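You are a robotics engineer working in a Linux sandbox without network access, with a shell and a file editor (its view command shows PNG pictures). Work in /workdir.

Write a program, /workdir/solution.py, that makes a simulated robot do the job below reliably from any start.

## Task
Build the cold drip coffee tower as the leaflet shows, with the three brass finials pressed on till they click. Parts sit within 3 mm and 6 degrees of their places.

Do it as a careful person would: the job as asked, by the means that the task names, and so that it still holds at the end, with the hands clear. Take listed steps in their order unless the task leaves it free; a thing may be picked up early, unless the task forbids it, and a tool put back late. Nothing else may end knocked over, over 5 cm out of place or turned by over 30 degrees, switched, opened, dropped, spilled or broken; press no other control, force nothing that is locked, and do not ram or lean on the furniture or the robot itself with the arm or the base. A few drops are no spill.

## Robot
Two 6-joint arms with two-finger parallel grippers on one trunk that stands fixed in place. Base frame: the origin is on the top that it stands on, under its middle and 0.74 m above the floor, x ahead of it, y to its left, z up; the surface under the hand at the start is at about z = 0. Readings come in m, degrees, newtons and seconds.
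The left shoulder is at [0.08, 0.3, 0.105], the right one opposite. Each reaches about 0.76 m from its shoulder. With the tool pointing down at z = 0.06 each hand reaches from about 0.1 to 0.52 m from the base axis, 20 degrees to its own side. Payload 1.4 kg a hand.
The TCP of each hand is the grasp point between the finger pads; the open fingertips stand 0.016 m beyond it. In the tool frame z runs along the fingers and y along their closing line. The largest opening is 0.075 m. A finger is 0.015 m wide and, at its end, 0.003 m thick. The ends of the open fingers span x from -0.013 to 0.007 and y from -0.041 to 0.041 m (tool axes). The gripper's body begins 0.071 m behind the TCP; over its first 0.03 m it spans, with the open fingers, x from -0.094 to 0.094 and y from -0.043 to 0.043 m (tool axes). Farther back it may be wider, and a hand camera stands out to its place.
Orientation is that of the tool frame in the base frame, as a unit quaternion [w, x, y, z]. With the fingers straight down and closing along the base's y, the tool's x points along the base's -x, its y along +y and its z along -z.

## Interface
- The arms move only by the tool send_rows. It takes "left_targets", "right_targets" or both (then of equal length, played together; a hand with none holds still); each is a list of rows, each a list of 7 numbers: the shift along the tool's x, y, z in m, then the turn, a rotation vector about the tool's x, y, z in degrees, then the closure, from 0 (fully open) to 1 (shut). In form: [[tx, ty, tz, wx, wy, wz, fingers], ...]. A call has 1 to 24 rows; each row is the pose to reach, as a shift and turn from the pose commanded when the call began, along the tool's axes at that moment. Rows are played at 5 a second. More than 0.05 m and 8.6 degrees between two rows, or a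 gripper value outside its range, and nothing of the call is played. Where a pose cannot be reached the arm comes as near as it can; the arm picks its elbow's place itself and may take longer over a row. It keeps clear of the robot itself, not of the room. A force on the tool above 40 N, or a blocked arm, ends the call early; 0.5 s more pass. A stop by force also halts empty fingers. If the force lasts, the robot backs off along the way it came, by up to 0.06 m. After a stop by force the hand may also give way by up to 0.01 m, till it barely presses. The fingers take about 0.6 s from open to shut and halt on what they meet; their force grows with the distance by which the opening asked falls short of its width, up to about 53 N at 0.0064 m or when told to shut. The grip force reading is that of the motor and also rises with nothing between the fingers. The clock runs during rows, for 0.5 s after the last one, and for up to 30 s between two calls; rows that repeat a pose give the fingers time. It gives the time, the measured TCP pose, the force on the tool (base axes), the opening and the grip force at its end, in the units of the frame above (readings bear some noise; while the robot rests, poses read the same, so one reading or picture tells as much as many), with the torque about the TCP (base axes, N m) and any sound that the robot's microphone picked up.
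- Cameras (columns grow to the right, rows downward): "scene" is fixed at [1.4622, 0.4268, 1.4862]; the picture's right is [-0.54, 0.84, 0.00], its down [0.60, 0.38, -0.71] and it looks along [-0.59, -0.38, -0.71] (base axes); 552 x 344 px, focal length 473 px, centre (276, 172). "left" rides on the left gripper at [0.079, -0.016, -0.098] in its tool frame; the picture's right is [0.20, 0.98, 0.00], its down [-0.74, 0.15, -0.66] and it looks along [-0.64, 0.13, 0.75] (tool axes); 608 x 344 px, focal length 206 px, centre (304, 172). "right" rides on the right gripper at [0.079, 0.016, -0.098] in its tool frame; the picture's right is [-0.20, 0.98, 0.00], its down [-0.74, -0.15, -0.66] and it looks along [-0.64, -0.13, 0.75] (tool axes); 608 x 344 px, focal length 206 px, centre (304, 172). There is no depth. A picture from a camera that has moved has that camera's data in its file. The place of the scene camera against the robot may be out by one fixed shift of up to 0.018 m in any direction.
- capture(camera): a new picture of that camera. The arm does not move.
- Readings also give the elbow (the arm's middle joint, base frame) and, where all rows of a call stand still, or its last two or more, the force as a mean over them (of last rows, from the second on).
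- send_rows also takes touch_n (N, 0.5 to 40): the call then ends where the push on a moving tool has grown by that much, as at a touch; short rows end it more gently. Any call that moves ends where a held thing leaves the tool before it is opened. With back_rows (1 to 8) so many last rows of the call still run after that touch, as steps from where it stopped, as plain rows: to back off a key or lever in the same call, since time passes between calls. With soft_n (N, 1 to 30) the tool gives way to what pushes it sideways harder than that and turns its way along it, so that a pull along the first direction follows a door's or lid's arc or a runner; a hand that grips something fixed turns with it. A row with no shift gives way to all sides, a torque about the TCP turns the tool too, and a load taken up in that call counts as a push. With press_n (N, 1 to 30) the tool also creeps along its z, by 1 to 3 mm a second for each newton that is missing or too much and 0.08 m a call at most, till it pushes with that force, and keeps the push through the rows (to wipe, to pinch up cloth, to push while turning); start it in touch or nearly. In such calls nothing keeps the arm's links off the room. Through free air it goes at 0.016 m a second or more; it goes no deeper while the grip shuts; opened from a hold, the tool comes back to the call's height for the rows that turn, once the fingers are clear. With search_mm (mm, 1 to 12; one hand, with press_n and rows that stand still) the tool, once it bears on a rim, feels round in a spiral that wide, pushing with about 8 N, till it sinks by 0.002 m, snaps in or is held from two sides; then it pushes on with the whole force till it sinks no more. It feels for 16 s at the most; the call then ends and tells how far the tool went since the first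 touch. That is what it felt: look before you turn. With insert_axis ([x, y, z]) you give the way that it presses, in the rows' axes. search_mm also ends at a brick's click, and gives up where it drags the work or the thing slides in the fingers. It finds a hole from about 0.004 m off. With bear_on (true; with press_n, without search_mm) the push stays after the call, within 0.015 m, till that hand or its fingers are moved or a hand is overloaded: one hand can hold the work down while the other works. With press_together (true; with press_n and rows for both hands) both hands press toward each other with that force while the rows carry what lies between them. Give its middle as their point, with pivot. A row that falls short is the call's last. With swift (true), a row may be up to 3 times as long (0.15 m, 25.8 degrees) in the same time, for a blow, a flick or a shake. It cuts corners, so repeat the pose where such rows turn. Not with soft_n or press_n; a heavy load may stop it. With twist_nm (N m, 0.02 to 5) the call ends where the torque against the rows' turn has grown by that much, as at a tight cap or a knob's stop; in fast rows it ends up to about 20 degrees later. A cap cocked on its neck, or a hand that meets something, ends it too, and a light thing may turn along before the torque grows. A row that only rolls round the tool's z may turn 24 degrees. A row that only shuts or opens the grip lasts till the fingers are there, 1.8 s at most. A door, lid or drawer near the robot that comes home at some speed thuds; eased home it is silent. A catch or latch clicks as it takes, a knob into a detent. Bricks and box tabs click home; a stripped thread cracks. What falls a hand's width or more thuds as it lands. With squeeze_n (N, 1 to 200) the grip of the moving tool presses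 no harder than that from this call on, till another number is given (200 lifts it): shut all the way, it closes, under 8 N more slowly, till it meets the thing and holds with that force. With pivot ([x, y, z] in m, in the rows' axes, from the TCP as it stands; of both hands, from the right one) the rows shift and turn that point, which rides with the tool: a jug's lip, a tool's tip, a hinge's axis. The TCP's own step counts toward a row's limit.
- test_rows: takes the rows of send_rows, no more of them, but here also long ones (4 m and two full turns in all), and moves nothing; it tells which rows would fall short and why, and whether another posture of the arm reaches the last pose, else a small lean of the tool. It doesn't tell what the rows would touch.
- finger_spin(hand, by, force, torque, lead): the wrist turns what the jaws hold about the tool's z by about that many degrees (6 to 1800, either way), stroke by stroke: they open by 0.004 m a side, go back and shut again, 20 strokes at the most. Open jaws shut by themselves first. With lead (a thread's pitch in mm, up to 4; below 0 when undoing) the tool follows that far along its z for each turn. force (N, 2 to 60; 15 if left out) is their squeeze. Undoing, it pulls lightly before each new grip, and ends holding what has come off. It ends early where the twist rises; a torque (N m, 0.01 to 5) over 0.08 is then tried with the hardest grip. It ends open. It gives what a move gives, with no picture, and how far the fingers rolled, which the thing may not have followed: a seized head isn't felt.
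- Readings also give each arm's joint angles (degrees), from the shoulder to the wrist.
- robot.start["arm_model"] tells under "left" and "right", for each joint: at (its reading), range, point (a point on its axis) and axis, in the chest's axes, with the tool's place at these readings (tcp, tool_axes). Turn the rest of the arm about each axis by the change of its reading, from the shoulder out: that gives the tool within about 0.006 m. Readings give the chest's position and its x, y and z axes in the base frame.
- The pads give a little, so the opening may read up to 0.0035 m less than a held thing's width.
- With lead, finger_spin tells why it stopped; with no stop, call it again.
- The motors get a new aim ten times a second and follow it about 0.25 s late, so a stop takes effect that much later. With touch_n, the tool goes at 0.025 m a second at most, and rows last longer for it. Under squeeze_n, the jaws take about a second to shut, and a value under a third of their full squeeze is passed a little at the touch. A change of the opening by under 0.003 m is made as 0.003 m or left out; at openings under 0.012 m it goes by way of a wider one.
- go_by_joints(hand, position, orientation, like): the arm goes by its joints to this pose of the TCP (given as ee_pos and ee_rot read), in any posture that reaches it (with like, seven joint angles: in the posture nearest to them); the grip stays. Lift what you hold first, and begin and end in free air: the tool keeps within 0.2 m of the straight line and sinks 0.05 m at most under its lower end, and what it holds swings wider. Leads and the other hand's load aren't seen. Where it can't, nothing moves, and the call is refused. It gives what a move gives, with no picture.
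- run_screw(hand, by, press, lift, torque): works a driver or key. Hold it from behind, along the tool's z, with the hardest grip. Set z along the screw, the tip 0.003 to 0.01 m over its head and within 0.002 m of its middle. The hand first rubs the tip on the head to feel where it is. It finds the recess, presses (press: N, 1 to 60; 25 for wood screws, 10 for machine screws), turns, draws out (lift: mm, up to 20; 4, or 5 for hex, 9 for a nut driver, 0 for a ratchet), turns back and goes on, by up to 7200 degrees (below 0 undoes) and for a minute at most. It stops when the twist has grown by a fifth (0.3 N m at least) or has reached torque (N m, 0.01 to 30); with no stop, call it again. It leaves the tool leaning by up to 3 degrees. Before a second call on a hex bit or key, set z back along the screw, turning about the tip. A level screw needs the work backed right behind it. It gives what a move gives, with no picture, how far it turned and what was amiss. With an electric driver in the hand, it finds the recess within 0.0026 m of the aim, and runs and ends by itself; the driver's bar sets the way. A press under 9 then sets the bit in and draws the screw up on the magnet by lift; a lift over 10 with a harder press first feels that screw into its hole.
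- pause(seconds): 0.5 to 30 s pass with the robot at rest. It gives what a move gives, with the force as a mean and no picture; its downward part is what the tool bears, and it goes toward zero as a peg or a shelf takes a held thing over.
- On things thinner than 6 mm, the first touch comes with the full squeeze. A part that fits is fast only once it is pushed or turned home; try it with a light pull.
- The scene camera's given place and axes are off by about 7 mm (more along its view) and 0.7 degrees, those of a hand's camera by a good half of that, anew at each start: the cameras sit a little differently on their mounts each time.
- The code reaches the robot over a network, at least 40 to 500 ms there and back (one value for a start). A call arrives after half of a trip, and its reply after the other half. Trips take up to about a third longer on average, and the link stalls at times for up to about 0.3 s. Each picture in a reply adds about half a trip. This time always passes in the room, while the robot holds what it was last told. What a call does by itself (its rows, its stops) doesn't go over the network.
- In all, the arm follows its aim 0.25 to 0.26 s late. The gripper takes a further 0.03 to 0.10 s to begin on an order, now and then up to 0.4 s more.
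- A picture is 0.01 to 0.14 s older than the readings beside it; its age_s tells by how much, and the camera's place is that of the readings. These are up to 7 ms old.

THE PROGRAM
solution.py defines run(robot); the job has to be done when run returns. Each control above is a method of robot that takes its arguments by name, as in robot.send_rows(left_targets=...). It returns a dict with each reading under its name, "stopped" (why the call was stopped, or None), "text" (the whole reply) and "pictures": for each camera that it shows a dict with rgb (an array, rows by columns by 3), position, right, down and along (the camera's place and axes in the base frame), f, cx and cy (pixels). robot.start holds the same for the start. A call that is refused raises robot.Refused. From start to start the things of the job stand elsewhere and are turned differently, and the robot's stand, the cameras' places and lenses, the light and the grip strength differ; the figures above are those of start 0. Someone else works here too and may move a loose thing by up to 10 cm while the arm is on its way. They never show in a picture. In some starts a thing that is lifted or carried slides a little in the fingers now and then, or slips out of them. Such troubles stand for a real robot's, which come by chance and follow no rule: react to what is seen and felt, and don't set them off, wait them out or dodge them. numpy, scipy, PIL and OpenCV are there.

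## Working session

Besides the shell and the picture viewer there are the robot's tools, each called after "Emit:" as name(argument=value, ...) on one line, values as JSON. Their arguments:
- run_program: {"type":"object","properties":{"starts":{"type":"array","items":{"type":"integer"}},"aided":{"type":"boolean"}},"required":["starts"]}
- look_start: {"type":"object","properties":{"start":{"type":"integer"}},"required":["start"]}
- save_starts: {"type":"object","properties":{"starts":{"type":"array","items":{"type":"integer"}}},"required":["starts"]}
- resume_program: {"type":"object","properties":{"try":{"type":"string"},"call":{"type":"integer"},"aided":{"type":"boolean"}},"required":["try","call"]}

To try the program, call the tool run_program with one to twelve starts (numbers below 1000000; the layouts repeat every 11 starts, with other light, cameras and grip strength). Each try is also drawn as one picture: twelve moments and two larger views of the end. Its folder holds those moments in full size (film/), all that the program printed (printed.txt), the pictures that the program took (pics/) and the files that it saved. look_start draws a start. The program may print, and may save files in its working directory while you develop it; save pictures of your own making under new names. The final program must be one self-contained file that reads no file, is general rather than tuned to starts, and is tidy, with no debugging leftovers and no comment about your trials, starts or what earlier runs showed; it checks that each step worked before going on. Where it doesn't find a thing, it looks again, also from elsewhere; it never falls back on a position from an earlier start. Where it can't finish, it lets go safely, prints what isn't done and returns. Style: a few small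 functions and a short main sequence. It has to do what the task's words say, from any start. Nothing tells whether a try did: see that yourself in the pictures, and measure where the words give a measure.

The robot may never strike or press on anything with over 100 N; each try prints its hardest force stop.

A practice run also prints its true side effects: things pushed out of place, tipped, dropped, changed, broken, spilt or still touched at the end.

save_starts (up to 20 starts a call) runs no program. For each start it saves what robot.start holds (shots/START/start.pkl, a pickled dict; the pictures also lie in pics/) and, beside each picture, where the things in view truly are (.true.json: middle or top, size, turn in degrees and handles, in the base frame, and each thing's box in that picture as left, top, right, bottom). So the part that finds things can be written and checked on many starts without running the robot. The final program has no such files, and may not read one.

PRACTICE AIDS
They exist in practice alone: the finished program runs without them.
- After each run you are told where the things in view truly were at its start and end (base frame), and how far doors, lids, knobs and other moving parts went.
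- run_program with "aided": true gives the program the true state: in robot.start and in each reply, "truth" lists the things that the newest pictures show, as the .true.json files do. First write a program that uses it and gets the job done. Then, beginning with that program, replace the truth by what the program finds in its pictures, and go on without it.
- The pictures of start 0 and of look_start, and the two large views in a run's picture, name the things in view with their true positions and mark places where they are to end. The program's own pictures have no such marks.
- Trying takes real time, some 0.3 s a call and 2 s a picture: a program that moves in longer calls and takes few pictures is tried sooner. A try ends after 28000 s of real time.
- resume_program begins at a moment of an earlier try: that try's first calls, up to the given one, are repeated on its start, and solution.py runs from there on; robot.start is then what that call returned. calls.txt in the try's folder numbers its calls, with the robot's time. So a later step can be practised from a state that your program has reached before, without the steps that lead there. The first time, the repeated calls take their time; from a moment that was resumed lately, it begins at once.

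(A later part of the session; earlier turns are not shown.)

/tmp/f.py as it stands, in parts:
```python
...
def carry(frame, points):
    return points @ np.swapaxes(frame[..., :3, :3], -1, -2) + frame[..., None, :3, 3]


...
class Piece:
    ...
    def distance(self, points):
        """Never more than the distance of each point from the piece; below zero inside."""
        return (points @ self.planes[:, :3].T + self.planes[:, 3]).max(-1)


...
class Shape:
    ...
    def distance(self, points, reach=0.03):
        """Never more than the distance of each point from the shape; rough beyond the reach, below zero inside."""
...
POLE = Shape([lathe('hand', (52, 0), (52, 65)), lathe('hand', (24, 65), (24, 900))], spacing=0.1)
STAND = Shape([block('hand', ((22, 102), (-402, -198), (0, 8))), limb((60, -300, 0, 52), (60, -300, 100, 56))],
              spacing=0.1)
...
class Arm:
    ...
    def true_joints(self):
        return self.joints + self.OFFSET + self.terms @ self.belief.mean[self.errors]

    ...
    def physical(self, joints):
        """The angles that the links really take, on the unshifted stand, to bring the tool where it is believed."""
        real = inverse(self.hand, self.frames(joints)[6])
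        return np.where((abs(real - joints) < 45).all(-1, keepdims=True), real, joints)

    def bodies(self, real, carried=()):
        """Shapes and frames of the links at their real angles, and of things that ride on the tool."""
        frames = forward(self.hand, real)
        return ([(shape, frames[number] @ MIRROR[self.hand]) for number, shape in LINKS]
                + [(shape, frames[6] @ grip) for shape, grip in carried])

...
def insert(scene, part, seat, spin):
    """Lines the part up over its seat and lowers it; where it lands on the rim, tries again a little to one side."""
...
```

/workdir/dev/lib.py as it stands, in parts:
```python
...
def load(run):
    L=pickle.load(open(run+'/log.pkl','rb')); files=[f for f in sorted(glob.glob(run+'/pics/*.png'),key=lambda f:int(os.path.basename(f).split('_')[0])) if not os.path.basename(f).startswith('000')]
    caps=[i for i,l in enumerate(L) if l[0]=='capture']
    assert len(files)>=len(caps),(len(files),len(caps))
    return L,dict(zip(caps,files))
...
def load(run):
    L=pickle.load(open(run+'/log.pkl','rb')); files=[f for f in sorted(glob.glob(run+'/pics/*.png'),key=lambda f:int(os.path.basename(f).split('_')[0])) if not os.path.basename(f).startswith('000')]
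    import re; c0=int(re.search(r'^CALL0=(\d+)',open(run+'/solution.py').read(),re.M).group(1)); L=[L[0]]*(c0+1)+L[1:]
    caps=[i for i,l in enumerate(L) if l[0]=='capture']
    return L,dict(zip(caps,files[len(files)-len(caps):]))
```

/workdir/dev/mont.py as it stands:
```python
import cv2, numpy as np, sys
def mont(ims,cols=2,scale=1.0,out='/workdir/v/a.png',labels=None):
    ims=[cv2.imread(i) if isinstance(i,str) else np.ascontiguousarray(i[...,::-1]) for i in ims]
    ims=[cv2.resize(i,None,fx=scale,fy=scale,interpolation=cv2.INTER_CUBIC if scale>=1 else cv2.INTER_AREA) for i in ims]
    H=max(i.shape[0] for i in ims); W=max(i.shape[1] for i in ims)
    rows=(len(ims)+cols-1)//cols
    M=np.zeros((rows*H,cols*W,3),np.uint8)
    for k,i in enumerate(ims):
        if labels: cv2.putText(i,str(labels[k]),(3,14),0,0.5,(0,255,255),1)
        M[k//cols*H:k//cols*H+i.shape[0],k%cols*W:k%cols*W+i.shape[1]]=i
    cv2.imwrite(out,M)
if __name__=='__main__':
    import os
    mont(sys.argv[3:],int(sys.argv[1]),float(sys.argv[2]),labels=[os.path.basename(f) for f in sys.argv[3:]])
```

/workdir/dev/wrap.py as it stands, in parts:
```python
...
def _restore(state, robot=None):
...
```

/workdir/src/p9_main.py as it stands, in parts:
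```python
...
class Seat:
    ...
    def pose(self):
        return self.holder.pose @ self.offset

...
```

```bash
cd /workdir; cat src/p3* src/p9*; cat dev/lib.py
```

```text
# ---------------------------------------------------------------- what is believed

class Belief:
    """Mean and covariance of everything that is estimated. As a parent of things it stands for the room."""

    def __init__(self, size=250):
        self.mean, self.cov, self.used = np.zeros(size), np.zeros((size, size)), 0
        self.pose, self.jacobian = np.eye(4), np.zeros((6, size))

    def claim(self, sigma):
        slot = slice(self.used, self.used + len(sigma))
        self.used = slot.stop
        self.forget(slot, sigma)
        return slot

    def forget(self, slot, sigma, keep=0.0):
        """Keeps a share of the entries' values and lets them relax toward the given spread."""
        keep = keep + np.zeros(len(sigma))
        self.mean[slot] *= keep
        self.cov[slot] *= keep[:, None]
        self.cov[:, slot] *= keep
        self.loosen(slot, sigma * np.sqrt(1 - keep ** 2))

    def loosen(self, slot, sigma):
        self.cov[slot, slot] += np.diag(np.square(sigma))

    @contextlib.contextmanager
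    def trial(self):
        """What is learnt within is dropped afterwards."""
        mean, cov = self.mean.copy(), self.cov.copy()
        yield
        self.mean, self.cov = mean, cov

    def measure(self, effect, miss, sigma):
        gain = self.cov @ effect.T @ inv(effect @ self.cov @ effect.T + np.eye(len(miss)) * sigma ** 2)
        self.mean, self.cov = self.mean + gain @ miss, self.cov - gain @ effect @ self.cov


class Thing:
    """A rigid thing that rides on its parent, off by an estimated twist. It has no parent until it is found."""

    def __init__(self, belief, kind, stocked=None):
        self.belief, self.kind, self.shape = belief, kind, SHAPES.get(kind)
        self.slot, self.parent, self.built = belief.claim(np.zeros(6)), None, None
        self.hints = []  # poses that it has had before it was taken or lost
        self.stocked = stocked  # its place in the rack, if it has one
        self.unseen = 0  # how many times running it has not been seen where it should bear a part

    def put(self, parent, pose, sigma, pivot=None):
        """Starts the estimate afresh. The spread is taken about the pivot, an upright frame by default."""
        pivot = shift(*pose[:3, 3]) if pivot is None else pivot
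        self.parent, self.pivot, self.rest = parent, inv(parent.pose) @ pivot, inv(pivot) @ pose
        self.belief.forget(self.slot, sigma)

    def loosen(self, sigma):
        self.belief.loosen(self.slot, sigma)

    def loosen_along(self, step):
        step = np.r_[step @ (self.parent.pose @ self.pivot)[:3, :3], 0, 0, 0]
        self.belief.cov[self.slot, self.slot] += np.outer(step, step)

    def lose(self):
        self.hints, self.parent = [self.pose] + self.hints[-1:], None

    @property
    def root(self):
        return self.parent.root if isinstance(self.parent, Thing) else self

    @property
    def known(self):
        return self.root.parent is not None

    @property
    def anchor(self):
        return self.parent.pose @ self.pivot @ from_twist(self.belief.mean[self.slot])

    @property
    def pose(self):
        """Where it is or, while it is lost, where it was last."""
        return self.anchor @ self.rest if self.parent else self.hints[0]

    @property
    def middle(self):
        return carry(self.pose, self.shape.middle[None])[0]

    @property
    def jacobian(self):
        """The thing's twist about the origin for a change in each entry of the belief."""
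        jacobian, axes = self.parent.jacobian.copy(), self.parent.pose @ self.pivot
        axes[:3, 3] = self.anchor[:3, 3]
        jacobian[:, self.slot] = adjoint(axes)
        return jacobian


class Mast:
    """The bearer of the fixed camera."""
    RANGE = 3.0

    def __init__(self, belief, picture):
        self.camera, self.lens, self.table_colour = Thing(belief, 'camera'), belief.claim([0.009, 1.0, 1.0]), None
        pose = np.r_[np.transpose([picture[key] for key in ('right', 'down', 'along', 'position')]), [[0, 0, 0, 1]]]
        self.camera.put(belief, pose, spread(11, 11, 0.5, 0.5))


class Arm:
    """An arm whose tool is truly off its readings: as if each joint had a fixed error, a sag and some play,
    and the stand were shifted so as to make up for these in the starting posture."""
    RANGE = 0.45  # up to here its camera is trusted in a search
    OFFSET = np.array([0, 0, 0.5, 2.5, 0, 0])
    FIXED = np.r_[0.5, 0.8, 1.0, 2.8, 0.8, 1.6,  0, 0.1, 0.2, 0.5, 1.0, 0.1,  0, 0.3, 0, 0.1, 0.5, 0.3]
    PLAY = np.array([0.35, 0.3, 0.25, 0.3, 0.45, 0.45])
    MOUNT = shift(0.079, 0.016, -0.098) @ turn('z', 101.54) @ turn('x', -41.03)

    def __init__(self, belief, hand, reply):
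        self.belief, self.hand, self.joints, self.cached = belief, hand, None, (None, None)
        self.errors = belief.claim(np.r_[self.FIXED, self.PLAY])
        self.stand = belief.claim(spread(20, 12, 0.6, 0))
        self.lens = belief.claim([0.009, 1.0, 1.0])
        self.camera, self.fingers = Thing(belief, 'camera'), Thing(belief, 'fingers')
        self.read(reply)
        belief.measure((adjoint(shift(*-self.pose[:3, 3])) @ self.jacobian)[:3],
                       (forward(hand, self.joints)[6] - self.pose)[:3, 3], 0.002)
        self.camera.put(self, self.pose @ MIRROR[hand] @ self.MOUNT @ np.diag([MIRROR[hand][1, 1], 1, 1, 1]),
                        spread(3.5, 3.5, 0.4, 0.4))
        self.fingers.put(self, self.pose, np.zeros(6))
        self.command, self.closure, self.way = self.joints, 0.0, np.zeros(6)
        self.adrift = False  # whether a stop has changed the command since it was last given outright
        self.table_colour, self.load = None, None

    def read(self, reply):
        joints = np.array(reply[self.hand + '_joint angles'])[[0, 1, 3, 4, 5, 6]]
        if self.joints is not None:
            travel = abs(joints - self.joints)
            self.belief.forget(slice(self.errors.stop - 6, self.errors.stop), self.PLAY,
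                               np.exp(-travel / 8 - 0.06 * (travel.max() > 0.15)))
        self.joints, self.opening = joints, reply[self.hand + '_opening']
        self.reply = reply  # DEV
        self.terms, self.fingers.shape = self.error_terms(joints), jaws(round(self.opening, 4))

    def loosen(self, times):
        self.belief.loosen(self.errors, times * 0.1 * np.r_[self.FIXED, self.PLAY])
        self.belief.loosen(self.stand, times * spread(1, 0.6, 0.06, 0.03))

    def error_terms(self, joints):
        load = gravity_torques(self.hand, joints)
        return np.hstack([np.diag(term) for term in (np.ones(6), load, np.tanh(load / 0.1), np.ones(6))])

    def reading_for(self, joints):
        """What the joints will read when they truly stand at these angles."""
        terms = self.error_terms(joints - self.true_joints + self.joints)
        terms[:, -6:] *= np.exp(-abs(joints - self.true_joints) / 8)
        return joints - self.OFFSET - terms @ self.belief.mean[self.errors]

    @property
    def true_joints(self):
        return self.joints + self.OFFSET + self.terms @ self.belief.mean[self.errors]

    @property
    def base(self):
        return shift(0.005, 0, -0.002) @ turn('y', -0.6) @ from_twist(self.belief.mean[self.stand])

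    def frames(self, joints):
        base = self.base
        return [base @ frame for frame in forward(self.hand, joints)]

    def reach(self, tool):
        """True joint angles for a tool frame or a stack of them; NaN where there are none."""
        return inverse(self.hand, inv(self.base) @ tool)

    def headroom(self, joints):
        """How many degrees each joint of true postures keeps from its limits, both as read and as it really stands."""
        readings, real = joints - self.true_joints + self.joints, self.physical(joints)
        room = [readings - LIMITS[0], LIMITS[1] - readings, real - LIMITS[0] + 2, LIMITS[1] + 2 - real]
        return np.nan_to_num(np.min(room, axis=0), nan=-90)

    def relieved(self, tools, pivots):
        """Tool frames, tipped up and swung about pivot frames as far as the reach or the wrist's limits demand."""
        side = MIRROR[self.hand][1, 1]
        for _ in range(5):
            joints = self.reach(tools)
            room, pitch = self.headroom(joints), joints[..., 3]
            tip = np.maximum(2.5 - room[..., 3], 0) * (pitch > 0) + 5 * np.isnan(pitch)
            swing = np.nan_to_num(np.maximum(6.5 - room[..., 4], 0) * np.sign(joints[..., 4] - 90))
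            about = shift(*np.moveaxis(pivots[..., :3, 3], -1, 0)) @ turn('z', side * joints[..., 0])
            tools = about @ turn('z', 0.3 * side * swing) @ turn('y', -0.55 * tip) @ inv(about) @ tools
        return tools

    @property
    def links(self):
        key = np.r_[self.true_joints, self.belief.mean[self.stand]].tobytes()
        if key != self.cached[0]:
            self.cached = key, self.frames(self.true_joints)
        return self.cached[1]

    @property
    def pose(self):
        return self.links[-1]

    @property
    def jacobian(self):
        jacobian = self.belief.jacobian.copy()
        jacobian[:, self.errors] = np.radians(joint_twists(self.hand, self.links)) @ self.terms
        jacobian[:, self.stand] = np.eye(6)
        return jacobian

    def physical(self, joints):
        """The angles that the links really take, on the unshifted stand, to bring the tool where it is believed."""
        real = inverse(self.hand, self.frames(joints)[6])
        return np.where((abs(real - joints) < 45).all(-1, keepdims=True), real, joints)

    def bodies(self, real, carried=()):
        """Shapes and frames of the links at their real angles, and of things that ride on the tool."""
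        frames = forward(self.hand, real)
        return ([(shape, frames[number] @ MIRROR[self.hand]) for number, shape in LINKS]
                + [(shape, frames[6] @ grip) for shape, grip in carried])

    def camera_at(self, tools):
        return tools @ inv(self.pose) @ self.camera.pose


# ---------------------------------------------------------------- the job

# What goes on what; in millimetres, the height of its foot over that of its holder, and how deep it engages.
Step = collections.namedtuple('Step', 'name kind on hole height depth')
STEPS = [
    Step('drip dish', 'drip dish', 'base', None, 19, 5),
    Step('carafe', 'carafe', 'drip dish', None, 3, 13),
    Step('funnel', 'funnel', 'carafe', None, 80, 8),
    *[Step(f'pale post {hole + 1}', 'pale post', 'base', hole, 10, 14) for hole in range(3)],
    Step('lower shelf', 'shelf', 'base', None, 149, 26),
    Step('coffee cylinder', 'coffee cylinder', 'lower shelf', None, -8, 20),
    Step('filter', 'filter', 'coffee cylinder', None, 24, 71),
    Step('spreader', 'spreader', 'coffee cylinder', None, 89, 6),
    *[Step(f'dark post {hole + 1}', 'dark post', 'lower shelf', hole, 12, 14) for hole in range(3)],
    Step('upper shelf', 'shelf', 'lower shelf', None, 127, 22),
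    *[Step(f'finial {hole + 1}', 'finial', 'upper shelf', hole, 12, 10) for hole in range(3)],
    Step('globe', 'globe', 'upper shelf', None, -4, 16),
    Step('lid', 'lid', 'globe', None, 92, 6),
    Step('needle', 'needle', 'lid', None, -87, 104),
]


class Seat:
    """The place where a part belongs, riding on its holder."""

    def __init__(self, kind, holder, offset, depth):
        self.kind, self.holder, self.offset, self.depth = kind, holder, offset, depth
        # How much too high a seated part may seem; a post's height in the fingers is the hardest to see.
        self.slack = 0.008 if 'post' in kind else np.clip(depth / 2, 0.003, 0.0055)

    @property
    def pose(self):
        return self.holder.pose @ self.offset

    @property
    def mouth(self):
        return (self.pose @ shift(z=self.depth))[:3, 3]

    def holds(self, part, height):
        """Whether a part is in the seat, and not beside it, down to about this height."""
        off = misfit(part, self)
        return off[2] < height + self.slack and norm(off[:2]) < 0.0036 + 2 * norm(doubt(part, self))


def roomier(scene, base):
    """The small move of the base, clear of other things, after which the arm is least cramped as it builds."""
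    length, heading, angle = np.mgrid[0:0.041:0.004, 0:360:15, -25:26:5].reshape(3, -1)
    moves = turn('z', heading) @ shift(x=length) @ turn('z', angle - heading)
    middles = ring(base.shape.middle[0], 0, 3)
    moved = norm(carry(moves, middles) - middles, axis=-1).max(1)
    moves, moved = moves[moved < 0.046], moved[moved < 0.046]
    reach = norm((base.pose @ moves[:, None] @ [np.eye(4), *HOLES])[..., :2, 3] - SHOULDER, axis=-1)
    gap = np.concatenate([scene.gap(base, base.pose @ some) for some in np.array_split(moves, 50)])
    merit = np.minimum(reach[:, 1:].min(1), 0.19) + 0.5 * np.minimum(reach[:, 0], 0.235) - 0.15 * moved
    return moves[np.argmax(merit - 2 * np.maximum(0.02 - gap, 0))]


def drag(scene, base, move):
    """Takes the base by the web on its leading side and draws it over the table; returns what is left of the move."""
    arm = scene.worker = scene.arms['right']
    space, options = open_space(scene, arm, 'base', base), []
    for spin, side, tilt in itertools.product(spins('base'), (90, -90), GRIPS['base'].tilts):
        hold = spin @ grasp('base', side, tilt)
        tools = [shift(z=z) @ base.pose @ end @ hold for end in (np.eye(4), move) for z in (0, 0.025)]
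        ease, leading = space.ease(np.array([tools]))[0], unit(hold[:2, 3]) @ unit(move[:2, 3])
        options.append((min(ease, 1) + 0.3 * leading - 0.005 * tilt - 9 * (ease <= 0), hold))
    merit, hold = max(options, key=lambda option: option[0])
    say('drag', merit, base.pose[:3, 3], to_twist(move))
    take_hold(scene, base, hold)
    start, goal = base.pose, base.pose @ move
    for share in np.linspace(0, 1, 2 + int(apart(start, goal) / 0.005))[1:]:
        eased = start @ from_twist(share * to_twist(move)) @ shift(z=0.003)
        settle(scene, arm, arm.fingers, eased @ hold, 0.004 if share < 1 else 0.002)
        say('dragging', round(share, 2), (to_twist(inv(goal @ hold) @ arm.pose) * 1000).round(1), arm.reply['right_ft_force'], arm.opening, (arm.command - arm.joints).round(1))
    push(scene, arm, goal[:3, 3], np.zeros(3))
    base.put(scene.belief, goal, spread(6, 0, 0, 6))
    let_go(scene, base)
    shares = observe(scene, base)
    say('dragged', shares.get(base), start[:3, 3], base.pose[:3, 3], to_twist(inv(goal) @ base.pose))
    return inv(base.pose) @ goal


def make_room(scene, seat):
    """Draws the base a little away from the right shoulder if need be, and numbers its holes, the nearest last."""
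    base, move = seat.holder, roomier(scene, seat.holder)
    for _ in range(2):
        if apart(move, np.eye(4)) > 0.004:
            if scene.worker.load:
                set_down(scene, seat)
            move = drag(scene, base, move)
    base.rest = base.rest @ min(spins('base'), key=lambda spin: norm((base.pose @ spin @ HOLES[2])[:2, 3] - SHOULDER))
    scene.site = base.pose


def seat_for(scene, step):
    offset = shift(z=step.height * MM) @ (np.eye(4) if step.hole is None else HOLES[step.hole])
    return Seat(step.kind, next(thing for thing in scene.things if thing.built == step.on), offset, step.depth * MM)


def build(scene, step):
    """Puts the step's part in its place, going on from wherever an earlier attempt has left things."""
    seat = seat_for(scene, step)
    parts = [thing for thing in scene.every(step.kind) if not thing.built]
    for thing in [seat.holder, *parts]:
        if not thing.known:
            relocate(scene, thing.root)
    park(scene, scene.arms['left'])
    if step is STEPS[0] and (scene.site is None or apart(seat.holder.pose, scene.site) > 0.02):
        make_room(scene, seat)
    if not scene.worker.load:
        pick(scene, *choose(scene, [part for part in parts if part.hints][:1] or parts, seat))
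    part = scene.worker.load
    place(scene, part, seat)
    part.built = step.name


def build_up_to(scene, number):
    """Builds a step, and before it any earlier one whose part has gone missing."""
    for step in STEPS[:number + 1]:
        if not any(thing.built == step.name for thing in scene.things):
            build(scene, step)


def persist(scene, name, attempts, action, *arguments):
    """Tries an action until it works, drawing the hand back after each failure; returns whether it did."""
    for attempt in range(attempts):
        scene.failures = attempt
        try:
            action(scene, *arguments)
            return True
        except (Trouble, ValueError, scene.robot.Refused) as trouble:
            print(f'{name}: {trouble}')
            say('TROUBLE', name, trouble, _tb.format_exc() if isinstance(trouble, ValueError) else '')
        arm = scene.worker
        arm.loosen(3)
        with contextlib.suppress(Trouble, scene.robot.Refused):
            if not arm.load:
                set_jaws(scene, arm, arm.opening + 0.016 * (arm.closure == 1))
            withdraw(scene)
        if scene.knocks >= 3:
            break
    return False


def empty_hand(scene, step):
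    """Lays down what the hand holds or, where that has failed, returns it to its place in the rack."""
    part = scene.worker.load
    if part and scene.failures and part.stocked is not None:
        place(scene, part, Seat(part.kind, scene.every('rack')[0], part.stocked, 0.018))
    elif part:
        set_down(scene, seat_for(scene, step))


def assemble(scene):
    """Takes the steps in their order for as long as they work; returns what is left undone."""
    undone = []
    for number, step in enumerate(STEPS):
        if any(thing.built == step.name for thing in scene.things): continue  # DEV
        dev_step(scene, number, step)  # DEV
        if not persist(scene, step.name, 8, build_up_to, number):
            persist(scene, 'laying down', 3, empty_hand, step)
            return undone + [later.name for later in STEPS[number:]]
        part = next(thing for thing in scene.things if thing.built == step.name)
        if step.kind == 'finial' and not persist(scene, step.name, 3, press_home, part):
            undone.append('pressing ' + step.name)
    return undone


def run(robot):
    scene = Scene(robot)
    for hand, arm in scene.arms.items():
        View(scene, arm, robot.start['pictures'][hand]).fit(arm.fingers)
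    undone = assemble(scene) if persist(scene, 'survey', 3, survey) else [step.name for step in STEPS]
    for arm in scene.arms.values():
        persist(scene, 'parking', 3, park, arm)
    print('Not done: ' + ', '.join(undone) if undone else 'The tower is built.')
import sys, os, glob, pickle, time
sys.path.insert(0,'/workdir/dev'); os.chdir('/workdir')
for _f in sorted(glob.glob('/workdir/src/p*.py')): exec(compile(open(_f).read(),_f,'exec'))
np.set_printoptions(precision=4,suppress=True,linewidth=200)
from mont import mont
def overlay(view,things,S=2,crop=None,gamma=0.8,marks=True):
    im=cv2.resize((255*(view.picture['rgb']/255.)**gamma).astype(np.uint8),None,fx=S,fy=S,interpolation=cv2.INTER_CUBIC)
    for t in things:
        if not t.parent: continue
        P,uv,n,m,room=view.contour(t)
        if not len(P): continue
        off,b=view.edges(uv,n,m,room,1.5)
        for p,o,bb in zip(uv,off,b):
            c=(0,255,0) if abs(o)<0.8 and bb>0.35 else (255,0,0)
            cv2.circle(im,tuple((((p+0.5)*S-0.5)*16).astype(int).tolist()),int(16*(0.6 if S<3 else 1)),c,-1,cv2.LINE_AA,4)
    if crop is not None: x0,y0,x1,y1=[int(v*S) for v in crop]; im=im[max(y0,0):y1,max(x0,0):x1]
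    return im
KIND={'tower base':'base','tower shelf':'shelf','drip dish':'drip dish','small carafe':'carafe','white funnel':'funnel','pale post':'pale post','dark post':'dark post','coffee cylinder':'coffee cylinder','steel filter':'filter','red spreader':'spreader','water globe':'globe','globe lid':'lid','drip needle':'needle','brass finial':'finial'}
def truth_pose(t):
    k=KIND.get(t['name'])
    if k is None: return None,None
    c=np.array(t['centre']); T=shift(c[0],c[1],t['foot_top_z'][0])
    if k in('base','shelf'): T=T@turn('z',t['yaw']+90)@shift(x=-0.01675)
    return k,T
def tlist(r):
    T=r['truth']; return T['things'] if isinstance(T,dict) else T
def replay(run):
    """yields (index, merged reply, hand, picture) for captures; calls on_read for moves"""
    L=pickle.load(open(run+'/log.pkl','rb')); return L
exec(open('/workdir/dev/wrap.py').read()); look=_look
class Still:
    def __init__(s,start): s.start=start
def load(run):
    L=pickle.load(open(run+'/log.pkl','rb')); files=[f for f in sorted(glob.glob(run+'/pics/*.png'),key=lambda f:int(os.path.basename(f).split('_')[0])) if not os.path.basename(f).startswith('000')]
    caps=[i for i,l in enumerate(L) if l[0]=='capture']
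    assert len(files)>=len(caps),(len(files),len(caps))
    return L,dict(zip(caps,files))
def picture(L,files,i):
    h=L[i][1]['camera']; return dict(L[i][2]['pictures'][h],rgb=cv2.imread(files[i])[...,::-1].copy())
def views(run,scene=None):
    L,files=load(run); sc=scene or Scene(Still(L[0][2]))
    for h,a in sc.arms.items(): View(sc,a,L[0][2]['pictures'][h]).fit(a.fingers)
    yield sc
    for i,(name,kw,r) in enumerate(L):
        if i and 'right_ee_pos' in r:
            for a in sc.arms.values(): a.read(r)
        if name=='capture': yield View(sc,sc.arms[kw['camera']],picture(L,files,i))
def all_truth(run):
    L=pickle.load(open(run+'/log.pkl','rb')); T={}
    for _,_,r in L:
        if r.get('truth'):
            for t in tlist(r): T.setdefault((t['name'],tuple(t['centre'])),t)
    return list(T.values())
_runs={}
def snap(run,i):
    if run not in _runs: _runs[run]=load(run)
    L,files=_runs[run]; h=L[i][1]['camera']; sc=_restore(pickle.load(open(f'{run}/snap/{i:03d}_{h}.pkl','rb')))
    return View(sc,sc.arms[h],picture(L,files,i))

state_of,restored=_state,_restore
def load(run):
    L=pickle.load(open(run+'/log.pkl','rb')); files=[f for f in sorted(glob.glob(run+'/pics/*.png'),key=lambda f:int(os.path.basename(f).split('_')[0])) if not os.path.basename(f).startswith('000')]
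    import re; c0=int(re.search(r'^CALL0=(\d+)',open(run+'/solution.py').read(),re.M).group(1)); L=[L[0]]*(c0+1)+L[1:]
    caps=[i for i,l in enumerate(L) if l[0]=='capture']
    return L,dict(zip(caps,files[len(files)-len(caps):]))
```

```bash
cd /workdir; ls runs/072_start126 runs/072_start126/snap | head -60; cat runs/072_start126/say.txt | tail -70; cat /tmp/q9.py
```

```text
runs/072_start126:
calls.txt
film
film.png
log.pkl
pics
printed.txt
say.txt
snap
solution.py

runs/072_start126/snap:
002_right.pkl
004_right.pkl
006_right.pkl
008_right.pkl
010_right.pkl
012_right.pkl
014_right.pkl
017_left.pkl
019_left.pkl
021_left.pkl
026_right.pkl
028_right.pkl
054_right.pkl
057_right.pkl
059_right.pkl
063_right.pkl
068_right.pkl
069_left.pkl
073_right.pkl
074_left.pkl
076_right.pkl
077_left.pkl
084_right.pkl
085_left.pkl
088_right.pkl
089_left.pkl
091_right.pkl
092_left.pkl
095_right.pkl
096_left.pkl
101_right.pkl
103_right.pkl
108_right.pkl
111_right.pkl
112_left.pkl
116_right.pkl
117_left.pkl
120_right.pkl
121_left.pkl
123_right.pkl
124_left.pkl
127_right.pkl
128_left.pkl
133_right.pkl
145_right.pkl
157_right.pkl
164_right.pkl
172_right.pkl
[124 195s 262r] down [0.68 0.7  0.58 0.64] [ 0.1  0.2 -1.9] 0.0 sd [0.3 0.2 0.3] lag [-0.1  0.3  0.  -0.7 -0.1 -0.2]
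[124 195s 262r] centre [-0.2  0.5]
[128 199s 266r] after [0.83 0.79 0.66 0.46] [ 0.1 -0.1 -1.7] 0.4 sd [0.4 0.3 0.4] lag [-0.2  0.5 -0.2 -0.  -0.3 -0.1]
[128 199s 266r] STEP funnel
[129 204s 268r] choose funnel [20.      0.8258  1.1941] [ 0.0042 -0.1694  0.    ] 0
[133 214s 273r] pick [0.92 0.92] [  0.2   1.   29.9  -0.8 -10.    6.8]
[135 216s 274r] resting 0.4 [-0.3 -0.   0.6  1.  -0.5 -0.4]
[137 219s 275r] resting 0.3 [-0.6  0.4  0.9  2.4 -0.4 -0.6]
[138 219s 275r] TEXT right hand out of reach, approached as far as the arm can: row 1 (row 1: the arm would meet the robot's body; short by 0.004 m and 1.0 degrees)
[138 219s 275r] TROUBLE funnel the arm fell short 
[141 223s 277r] choose funnel [20.      0.886   1.1944] [ 0.0053 -0.1685  0.    ] 0
[143 225s 277r] renewed [0.1 0.  0.2 0.1 0.  0.1]
[145 226s 278r] pick [0.95 0.95] [  0.8   0.8  29.2 -10.   -6.8   3.3]
[147 228s 279r] resting 0.4 [-0.4  0.6  0.7  0.7 -0.4 -0.3]
[149 230s 279r] resting 0.0 [-0.6  0.7  1.2  1.7 -0.3 -0.7]
[150 231s 279r] TEXT right hand out of reach, approached as far as the arm can: row 1 (row 1: the arm would meet the robot's body; short by 0.003 m and 0.0 degrees)
[150 231s 279r] TROUBLE funnel the arm fell short 
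[153 234s 281r] choose funnel [20.      0.6354  1.1725] [ 0.0069 -0.1667  0.    ] 0
[155 236s 281r] renewed [ 0.   0.1  0.1  0.2 -0.1  0. ]
[157 237s 282r] pick [0.94 0.94] [ 0.5  0.6 30.2 -6.   3.5 -1.4]
[159 240s 283r] resting 0.0 [0.5 0.7 0.9 0.3 0.3 0.5]
[161 242s 284r] resting 0.3 [ 0.2  0.5  1.4  1.2 -0.   0.5]
[163 243s 284r] resting 0.5 [-0.3  0.3  1.6  2.6 -0.5  0.2]
[164 243s 285r] pick [0.94 0.94] [-4.1  6.  15.2 27.6 14.6 -1.2]
[165 244s 285r] TEXT right hand out of reach, approached as far as the arm can: row 1 (row 1: the arm would meet the robot's body; short by 0.005 m and 1.0 degrees)
[165 244s 285r] TROUBLE funnel the arm fell short 
[168 248s 286r] choose funnel [20.      0.9134  1.0569] [ 0.0073 -0.1644  0.    ] 0
[170 250s 287r] renewed [ 0.1  0.1  0.1  0.2 -0.2  0. ]
[172 250s 288r] pick [0.94 0.94] [-0.1  0.2 30.  -0.  -1.6 -8.1]
[174 253s 288r] resting 0.1 [ 0.   0.2  0.5  1.1 -0.2 -0.2]
[176 255s 289r] resting 0.3 [-0.1  0.3  0.9  2.4  0.1  0.2]
[178 257s 290r] resting 0.3 [-0.1  0.4  1.1  3.6  0.1  0. ]
[179 257s 290r] pick [0.9 0.9] [-5.   5.5 15.  19.2 20.3 -1.5]
[180 258s 291r] TEXT right hand out of reach, approached as far as the arm can: row 1 (row 1: the arm would meet the robot's body; short by 0.004 m and 1.0 degrees)
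[180 258s 291r] TROUBLE funnel the arm fell short 
[183 261s 292r] choose funnel [20.      0.6988  1.0938] [ 0.0084 -0.1623  0.    ] 0
[185 263s 293r] renewed [0.1 0.  0.  0.2 0.  0. ]
[187 264s 294r] pick [0.94 0.94] [-0.2 -0.7 31.5 -5.7 -3.   0.9]
[189 266s 294r] resting 0.3 [0.6 0.3 0.9 0.7 0.2 0.5]
[191 268s 295r] resting 0.2 [ 0.5  0.4  1.3  1.9 -0.4  0.9]
[193 270s 295r] resting 0.0 [-0.1  0.4  1.7  2.8 -1.1  0.8]
[194 270s 296r] pick [0.97 0.97] [-3.2  6.4 16.  30.7 11.2  1.5]
[195 271s 296r] TEXT right hand out of reach, approached as far as the arm can: row 1 (row 1: the arm would meet the robot's body; short by 0.005 m and 1.0 degrees)
[195 271s 296r] TROUBLE funnel the arm fell short 
[198 274s 298r] choose funnel [20.      0.7767  1.0798] [ 0.0096 -0.1608  0.    ] 0
[200 276s 298r] renewed [0.2 0.3 0.  0.2 0.  0.2]
[202 277s 299r] pick [0.89 0.89] [-0.5  0.1 30.  -3.4  1.8  3. ]
[204 280s 300r] resting 0.3 [ 0.3  0.5  0.7  1.  -0.   0.2]
[206 281s 300r] resting 0.1 [-0.1  0.9  1.2  1.8  0.   0.2]
[207 282s 300r] TEXT right hand out of reach, approached as far as the arm can: row 1 (row 1: the arm would meet the robot's body; short by 0.003 m and 1.0 degrees)
[207 282s 300r] TROUBLE funnel the arm fell short 
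[210 286s 304r] choose funnel [15.      0.7471  1.1492] [ 0.0099 -0.161   0.    ] 0
[212 287s 304r] renewed [-0.2  0.1  0.   0.3 -0.1 -0.1]
[214 289s 306r] pick [0.94 0.94] [ 0.   0.7 32.1  7.8  2.3 -1.5]
[216 291s 306r] resting 0.5 [-0.8  0.6  0.5  0.4 -0.5 -0.7]
[218 293s 307r] resting 0.3 [-0.4  0.5  0.8  1.6  0.1 -0.4]
[220 295s 307r] resting 0.2 [-0.3  0.5  1.   2.6  0.5 -0.5]
[221 295s 308r] pick [0.99 0.99] [-4.1  5.1 14.1 16.7 16.7 -1.7]
[222 296s 308r] TEXT right hand out of reach, approached as far as the arm can: row 1 (row 1: the arm would meet the robot's body; short by 0.006 m and 1.0 degrees)
[222 296s 308r] TROUBLE funnel the arm fell short 
[225 300s 310r] choose funnel [20.      0.8533  1.1659] [ 0.0103 -0.1603  0.    ] 0
[227 301s 310r] renewed [0.2 0.  0.1 0.2 0.  0. ]
[229 303s 312r] pick [0.89 0.89] [-0.7 -0.8 32.1 -9.5  1.5 -2.7]
[231 305s 312r] resting 0.0 [ 0.3 -0.3  0.7  0.6 -0.   0.2]
[233 307s 313r] resting 0.0 [-0.2  0.1  1.1  1.7 -0.5  0.1]
[235 309s 313r] resting 0.3 [-0.4  0.1  1.5  2.5 -0.5 -0. ]
[236 309s 314r] pick [0.87 0.87] [-4.5  5.3 16.6 24.3 17.9 -1.8]
[237 310s 314r] TEXT right hand out of reach, approached as far as the arm can: row 1 (row 1: the arm would meet the robot's body; short by 0.004 m and 0.0 degrees)
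[237 310s 314r] TROUBLE funnel the arm fell short 
[240 314s 315r] renewed [ 0.1  0.2 -0.1  0.3 -0.1  0. ]
import sys; sys.path.insert(0,'/workdir/dev')
from lib import *
from lib import _restore
def J(r,h='right'): return np.array(r[h+'_joint angles'])[[0,1,3,4,5,6]]
run,c0,lo,hi=sys.argv[1],*map(int,sys.argv[2:5])
L=pickle.load(open(f'runs/{run}/log.pkl','rb')); a=None
for c in range(lo,hi+1):
    name,kw,r=L[c-c0]
    f=glob.glob(f'runs/{run}/snap/{c:03d}_*.pkl')
    if f:
        a=_restore(pickle.load(open(f[0],'rb'))).arms['right']; C=forward('right',a.command)[6]
    if 'right_targets' not in kw or a is None: continue
    T=np.array([C@from_twist(np.r_[x[:3],np.radians(x[3:6])]) for x in kw['right_targets']]); C=T[-1]
    a.read(r); cmd=inverse('right',T[-1]); real=a.physical(a.true_joints)
    print(c,len(T),'cmd',cmd.round(1),'read',a.joints,'real',real.round(1),'oh',round(1000*overhang(a.joints)),round(1000*overhang(a.true_joints)),round(1000*overhang(real)),(a.pose[:3,3]*1000).round(0),r['right_ft_force'],'SHORT' if 'short' in r['text'] else '')
```

```bash
cd /workdir; cat > /tmp/r1.py <<'E'
import sys; sys.path.insert(0,'/workdir/dev')
from lib import *
from lib import _restore
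run='072_start126'
L=pickle.load(open(f'runs/{run}/log.pkl','rb'))
for c in (133,145,157,164,172,179,194,221,236):
    sc=_restore(pickle.load(open(f'runs/{run}/snap/{c:03d}_right.pkl','rb'))); a=sc.arms['right']
    real=a.physical(a.true_joints)
    print(c,'read',a.joints,'cmd',a.command.round(1),'true',a.true_joints.round(1),'real',real.round(1),L[c-1][2]['right_ft_force'], (a.pose[:3,3]*1000).round())
    for nm,j in (('read',a.joints),('cmd',a.command),('real',real)):
        b=a.bodies(j,[(a.fingers.shape,np.eye(4))]); out=[]
        for k,(sh,po) in enumerate(b):
            if k<2: continue
            d=carry(po,sh.dots)
            out.append((k,round(1000*STAND.distance(d,1).min()),round(1000*b[0][0].distance(carry(inv(b[0][1]),d),1).min()),round(1000*POLE.distance(d,1).min())))
        print('   ',nm,out)
E
OMP_NUM_THREADS=1 python3 /tmp/r1.py; OMP_NUM_THREADS=1 python3 /tmp/q9.py 072_start126 0 133 166
```

```text
133 read [123.1 -36.1 142.5  56.  102.8  42.9] cmd [123.5 -36.4 142.6  56.5 103.2  43.4] true [123.  -36.1 142.2  60.  103.7  46.2] real [118.  -37.9 143.9  58.8 103.1  41.1] [0.8, -1.1, -0.3] [   2. -171.   60.]
    read [(2, 95, 99, 77), (3, 51, 40, 74), (4, 54, 32, 133), (5, 38, 41, 72)]
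    cmd [(2, 94, 98, 79), (3, 50, 38, 76), (4, 53, 32, 135), (5, 38, 39, 73)]
    real [(2, 86, 91, 71), (3, 36, 25, 72), (4, 41, 23, 136), (5, 35, 27, 68)]
145 read [122.3 -36.5 142.5  56.2 102.1  42.5] cmd [123.  -36.7 142.4  56.6 102.6  43.2] true [122.2 -36.3 142.4  60.3 103.4  45.7] real [117.  -37.8 144.3  58.7 102.9  40.3] [1.3, 0.0, -1.2] [   5. -171.   59.]
    read [(2, 95, 99, 76), (3, 51, 39, 74), (4, 54, 32, 133), (5, 39, 41, 71)]
    cmd [(2, 96, 99, 78), (3, 50, 38, 75), (4, 54, 33, 134), (5, 40, 40, 73)]
    real [(2, 85, 90, 69), (3, 35, 25, 70), (4, 39, 21, 135), (5, 33, 27, 67)]
157 read [122.6 -37.3 142.6  56.4 102.3  42.9] cmd [123.  -37.2 142.1  57.  102.6  43.3] true [122.4 -37.  142.7  60.5 103.6  46. ] real [116.3 -38.  144.5  58.1 102.9  39.6] [1.1, 0.8, -0.4] [   6. -169.   58.]
    read [(2, 95, 99, 78), (3, 50, 38, 75), (4, 54, 32, 135), (5, 40, 40, 72)]
    cmd [(2, 97, 100, 79), (3, 50, 38, 76), (4, 55, 33, 135), (5, 42, 39, 73)]
    real [(2, 86, 90, 68), (3, 36, 25, 69), (4, 38, 20, 134), (5, 33, 28, 65)]
164 read [124.  -37.  146.4  51.  103.2  44.1] cmd [123.7 -36.7 148.   53.6 102.7  44.3] true [123.8 -36.7 146.5  55.2 104.4  47.2] real [117.2 -37.6 148.4  52.5 103.3  40.5] [-1.7, 2.7, 3.8] [   2. -165.   41.]
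    read [(2, 86, 89, 81), (3, 46, 37, 67), (4, 52, 30, 134), (5, 30, 46, 68)]
    cmd [(2, 77, 80, 82), (3, 33, 23, 59), (4, 41, 25, 141), (5, 14, 32, 74)]
    real [(2, 79, 80, 69), (3, 34, 25, 57), (4, 35, 18, 133), (5, 21, 35, 59)]
172 read [123.7 -37.1 142.6  56.6 102.9  44.2] cmd [123.7 -37.1 142.2  57.1 102.5  43.9] true [123.4 -36.8 142.6  60.7 104.4  47.1] real [116.1 -37.4 144.4  57.8 103.3  39.6] [0.1, 0.4, -0.4] [   7. -167.   58.]
    read [(2, 95, 98, 81), (3, 49, 37, 77), (4, 55, 34, 136), (5, 39, 39, 74)]
    cmd [(2, 96, 99, 81), (3, 49, 38, 77), (4, 55, 35, 136), (5, 41, 39, 75)]
    real [(2, 87, 91, 66), (3, 38, 27, 67), (4, 38, 20, 132), (5, 33, 30, 63)]
179 read [123.7 -37.  146.4  51.  102.8  43.9] cmd [123.6 -36.6 147.5  54.6 102.9  43.9] true [123.4 -36.7 146.5  55.1 104.1  46.9] real [116.  -37.  148.2  51.9 102.8  39.4] [-2.4, 0.6, 3.5] [   3. -162.   41.]
    read [(2, 86, 89, 80), (3, 46, 37, 66), (4, 51, 30, 134), (5, 29, 46, 68)]
    cmd [(2, 77, 81, 82), (3, 32, 22, 60), (4, 40, 24, 142), (5, 16, 30, 75)]
    real [(2, 81, 81, 65), (3, 36, 27, 56), (4, 35, 17, 130), (5, 23, 38, 56)]
194 read [124.4 -37.4 146.5  51.3 103.7  44.2] cmd [124.3 -37.  148.2  54.1 102.6  45. ] true [124.1 -37.  146.7  55.5 104.8  47.2] real [115.4 -36.7 148.   51.8 103.1  38.4] [-1.4, 2.5, 5.0] [   6. -160.   42.]
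    read [(2, 85, 89, 83), (3, 45, 35, 67), (4, 50, 29, 136), (5, 29, 45, 69)]
    cmd [(2, 75, 79, 85), (3, 31, 21, 59), (4, 41, 26, 143), (5, 14, 30, 77)]
    real [(2, 81, 82, 63), (3, 37, 29, 56), (4, 34, 15, 128), (5, 25, 39, 54)]
221 read [119.3 -33.3 144.7  51.7  98.5  40.6] cmd [119.  -32.8 145.7  54.3  99.   40.1] true [119.  -32.9 145.   55.8  99.5  43.5] real [110.4 -31.5 145.8  52.3  98.3  34.9] [-1.1, 2.6, 2.5] [   6. -158.   40.]
    read [(2, 96, 95, 61), (3, 52, 43, 61), (4, 53, 32, 123), (5, 29, 51, 63)]
    cmd [(2, 89, 89, 63), (3, 40, 31, 56), (4, 44, 26, 129), (5, 17, 39, 66)]
    real [(2, 89, 90, 45), (3, 44, 38, 49), (4, 38, 17, 115), (5, 25, 47, 47)]
236 read [124.5 -37.3 146.4  51.5 103.5  44.9] cmd [124.1 -37.2 147.9  54.  103.   44.9] true [124.1 -36.9 146.7  55.6 104.4  47.9] real [114.3 -36.3 147.9  51.6 102.4  37.9] [-0.5, 1.0, 3.5] [   7. -159.   41.]
    read [(2, 85, 89, 83), (3, 45, 35, 67), (4, 52, 31, 136), (5, 28, 44, 69)]
    cmd [(2, 76, 80, 84), (3, 32, 22, 61), (4, 41, 26, 143), (5, 16, 31, 75)]
    real [(2, 82, 83, 61), (3, 38, 30, 55), (4, 34, 16, 126), (5, 25, 40, 53)]
134 3 cmd [123.5 -36.9 146.8  51.9 102.8  43.8] read [123.7 -36.9 146.2  51.  103.2  44.2] real [118.5 -38.7 147.7  53.9 103.3  42.3] oh 137 133 128 [  -2. -167.   47.] [-2.2, 0.6, 2.0] 
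135 3 cmd [123.5 -36.9 146.8  51.9 102.8  43.8] read [123.8 -36.9 146.2  50.9 103.3  44.2] real [118.6 -38.7 147.7  53.8 103.4  42.3] oh 138 133 128 [  -2. -166.   47.] [0.3, 0.8, 1.6] 
136 2 cmd [122.6 -36.  147.4  52.9 102.1  42.8] read [123.1 -36.4 146.5  50.5 102.5  43.4] real [117.9 -38.2 147.9  53.4 102.7  41.6] oh 139 134 129 [  -1. -167.   44.] [-1.9, 1.1, 4.2] 
137 3 cmd [122.6 -36.  147.4  52.9 102.1  42.8] read [123.2 -36.4 146.5  50.5 102.5  43.4] real [118.  -38.2 147.9  53.4 102.7  41.6] oh 139 134 129 [  -2. -167.   44.] [-1.2, 2.1, 3.2] 
138 1 cmd [122.5 -35.9 147.7  54.  102.4  42.7] read [123.1 -36.1 146.6  50.3 102.5  43.3] real [117.9 -37.8 148.   53.2 102.7  41.5] oh 139 135 130 [  -1. -167.   43.] [-2.7, 1.7, 3.5] SHORT
139 2 cmd [122.5 -35.9 147.7  54.  102.4  42.7] read [123.1 -36.1 146.6  50.3 102.4  43.3] real [117.9 -37.8 148.   53.2 102.6  41.5] oh 139 135 130 [  -2. -167.   43.] [-1.3, 0.9, 3.8] 
140 6 cmd [122.4 -36.3 142.8  58.6 102.4  42.6] read [122.4 -36.2 142.8  55.9 102.1  42.5] real [117.2 -37.9 144.2  58.8 102.4  40.7] oh 138 134 129 [   3. -172.   59.] [-0.8, 1.1, -0.6] 
142 2 cmd [122.4 -36.3 142.8  58.6 102.4  42.6] read [122.3 -36.2 142.8  55.9 102.1  42.5] real [117.1 -37.9 144.2  58.8 102.4  40.7] oh 138 134 129 [   3. -172.   59.] [-0.3, 0.3, -1.1] 
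144 1 cmd [123.1 -36.7 142.4  59.3 102.9  43.4] read [122.3 -36.5 142.5  56.2 102.1  42.5] real [117.1 -38.2 143.9  59.1 102.4  40.7] oh 138 133 128 [   3. -172.   61.] [1.3, 0.0, -1.2] 
146 3 cmd [123.9 -37.1 146.9  52.1 103.   44.2] read [124.3 -37.7 146.2  51.3 103.4  44.5] real [118.9 -39.2 148.   53.8 103.9  42.2] oh 135 131 126 [  -1. -167.   46.] [0.4, 0.1, 2.3] 
147 3 cmd [123.9 -37.1 146.9  52.1 103.   44.2] read [124.3 -37.7 146.2  51.4 103.4  44.5] real [118.9 -39.2 148.   53.9 103.9  42.2] oh 135 131 126 [  -0. -167.   46.] [0.7, 2.0, 3.3] 
148 1 cmd [122.6 -35.9 147.3  53.  102.   43. ] read [123.2 -36.6 146.1  51.3 102.3  43.7] real [117.8 -38.  147.9  53.8 102.9  41.5] oh 138 133 129 [   0. -168.   44.] [-1.8, 0.3, 2.7] 
149 3 cmd [122.6 -35.9 147.3  53.  102.   43. ] read [123.2 -36.6 146.1  51.3 102.3  43.7] real [117.8 -38.  147.9  53.8 102.9  41.5] oh 138 133 129 [   0. -168.   44.] [-1.8, 1.4, 3.3] 
150 1 cmd [122.5 -36.5 147.9  53.7 102.5  42.8] read [122.7 -36.9 146.2  51.2 101.8  43.4] real [117.3 -38.3 147.9  53.7 102.3  41.2] oh 137 133 129 [  -0. -168.   44.] [-2.0, 2.8, 4.3] SHORT
151 2 cmd [122.5 -36.5 147.9  53.7 102.5  42.8] read [122.7 -36.9 146.2  51.1 101.8  43.3] real [117.3 -38.3 147.9  53.6 102.3  41.1] oh 137 133 129 [  -0. -167.   44.] [-1.4, 1.0, 3.4] 
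152 6 cmd [122.5 -36.5 143.   58.3 102.5  42.8] read [122.5 -36.3 143.   55.7 101.8  42.9] real [117.2 -37.7 144.7  58.2 102.5  40.8] oh 138 133 129 [   3. -172.   56.] [-0.6, 0.9, -1.0] 
154 2 cmd [122.5 -36.5 143.   58.3 102.5  42.8] read [122.5 -36.3 143.   55.7 101.8  42.9] real [117.2 -37.7 144.7  58.2 102.5  40.8] oh 138 133 129 [   3. -172.   56.] [-0.2, 1.0, -0.9] 
156 1 cmd [123.1 -37.4 142.1  59.7 103.2  43.3] read [122.6 -37.3 142.6  56.4 102.3  42.9] real [117.2 -38.7 144.3  58.9 102.9  40.7] oh 135 131 127 [   4. -172.   60.] [1.1, 0.8, -0.4] 
158 3 cmd [124.1 -36.5 146.5  52.5 103.2  44.2] read [123.6 -37.2 145.6  52.2 102.9  43.7] real [117.2 -37.9 147.5  53.9 103.3  40.4] oh 136 132 130 [   3. -166.   46.] [-0.4, 1.8, 2.9] 
159 3 cmd [124.1 -36.5 146.5  52.5 103.2  44.2] read [123.6 -37.2 145.6  52.2 102.9  43.7] real [117.2 -37.9 147.5  53.9 103.3  40.4] oh 136 132 130 [   3. -166.   46.] [-0.8, 1.8, 2.0] 
160 1 cmd [124.1 -36.3 147.6  52.5 103.2  44.3] read [123.8 -36.8 146.2  51.3 103.2  43.8] real [117.5 -37.5 148.1  52.9 103.6  40.6] oh 137 133 131 [   3. -165.   42.] [-1.1, 1.4, 3.3] 
161 3 cmd [124.1 -36.3 147.6  52.5 103.2  44.3] read [123.9 -36.8 146.2  51.3 103.2  43.8] real [117.6 -37.5 148.1  53.  103.6  40.6] oh 137 133 131 [   2. -165.   42.] [-1.3, 1.4, 4.3] 
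162 1 cmd [123.7 -36.7 148.   53.6 102.7  44.3] read [124.2 -37.  146.4  51.  103.2  44.1] real [117.8 -37.7 148.3  52.7 103.6  40.8] oh 137 132 130 [   1. -165.   42.] [-1.2, 2.3, 5.2] 
163 3 cmd [123.7 -36.7 148.   53.6 102.7  44.3] read [124.  -37.  146.4  51.  103.2  44.1] real [117.6 -37.7 148.3  52.7 103.6  40.8] oh 137 132 130 [   2. -165.   42.] [-1.7, 2.7, 3.8] 
165 2 cmd [123.6 -36.  149.   53.9 102.   44.2] read [124.  -37.  146.4  51.  103.2  44.1] real [117.2 -37.6 148.4  52.5 103.3  40.5] oh 137 132 131 [   2. -165.   41.] [-1.5, 1.9, 4.0] SHORT
166 2 cmd [123.6 -36.  149.   53.9 102.   44.2] read [124.  -37.  146.5  51.  103.2  44.1] real [117.2 -37.6 148.5  52.5 103.3  40.5] oh 137 132 130 [   2. -165.   41.] [-1.0, 2.4, 4.2] 
```

```bash
cd /workdir; ls runs/072_start126/film; grep -n "robot's body" runs/*/say.txt | cut -d: -f1 | sort | uniq -c
```

```text
00_0s.png
01_22s.png
02_46s.png
03_86s.png
04_104s.png
05_124s.png
06_155s.png
07_186s.png
08_223s.png
09_262s.png
10_307s.png
11_329s.png
      3 runs/022_start27/say.txt
      3 runs/029_start38/say.txt
      1 runs/070_start144/say.txt
      8 runs/072_start126/say.txt
```

```bash
cd /workdir; cat > /tmp/r2.py <<'E'
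import sys; sys.path.insert(0,'/workdir/dev')
from lib import *
from lib import _restore
run='072_start126'
for c in (164,221):
    sc=_restore(pickle.load(open(f'runs/{run}/snap/{c:03d}_right.pkl','rb'))); a=sc.arms['right']
    real=a.physical(a.true_joints)
    b=a.bodies(real,[(a.fingers.shape,np.eye(4))])
    for k in (3,4,5):
        sh,po=b[k]; d=carry(po,sh.dots); loc=carry(inv(b[0][1]),d); dist=b[0][0].distance(loc,1); i=dist.argmin()
        print(c,k,'upper',round(dist[i]*1000),(d[i]*1000).round(),(loc[i]*1000).round(),(sh.dots[i]*1000).round())
        dist=STAND.distance(d,1); i=dist.argmin(); print('     stand',round(dist[i]*1000),(d[i]*1000).round(),(sh.dots[i]*1000).round())
E
OMP_NUM_THREADS=1 python3 /tmp/r2.py; python3 -c "
import cv2
a=cv2.imread('/workdir/runs/072_start126/film/09_262s.png'); print(a.shape)
b=cv2.imread('/workdir/runs/072_start126/film/10_307s.png')
cv2.imwrite('/workdir/v/a.png',cv2.resize(b,None,fx=2,fy=2,interpolation=cv2.INTER_CUBIC))"
```

```text
164 3 upper 25 [  54. -215.  121.] [ 55. -34. -23.] [  4. -62. -88.]
     stand 34 [  55. -210.  106.] [  4. -62. -73.]
164 4 upper 18 [ -28. -268.  104.] [ 39.  64. -31.] [ 77.   4. -97.]
     stand 35 [ -25. -281.  110.] [  87.   -3. -107.]
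164 5 upper 35 [  57. -203.   90.] [ 45. -42. -54.] [  3. -62. -54.]
     stand 21 [  41. -177.   27.] [  6. -41.  12.]
221 3 upper 38 [  61. -198.  108.] [ 66. -37. -37.] [  4. -62. -73.]
     stand 44 [  61. -198.  108.] [  4. -62. -73.]
221 4 upper 17 [ -19. -268.  119.] [39. 63. -7.] [  87.   -3. -107.]
     stand 38 [ -19. -268.  119.] [  87.   -3. -107.]
221 5 upper 47 [  62. -192.   90.] [ 61. -40. -55.] [  3. -62. -54.]
     stand 25 [  45. -173.   30.] [  6. -42.   8.]
(400, 640, 3)
```

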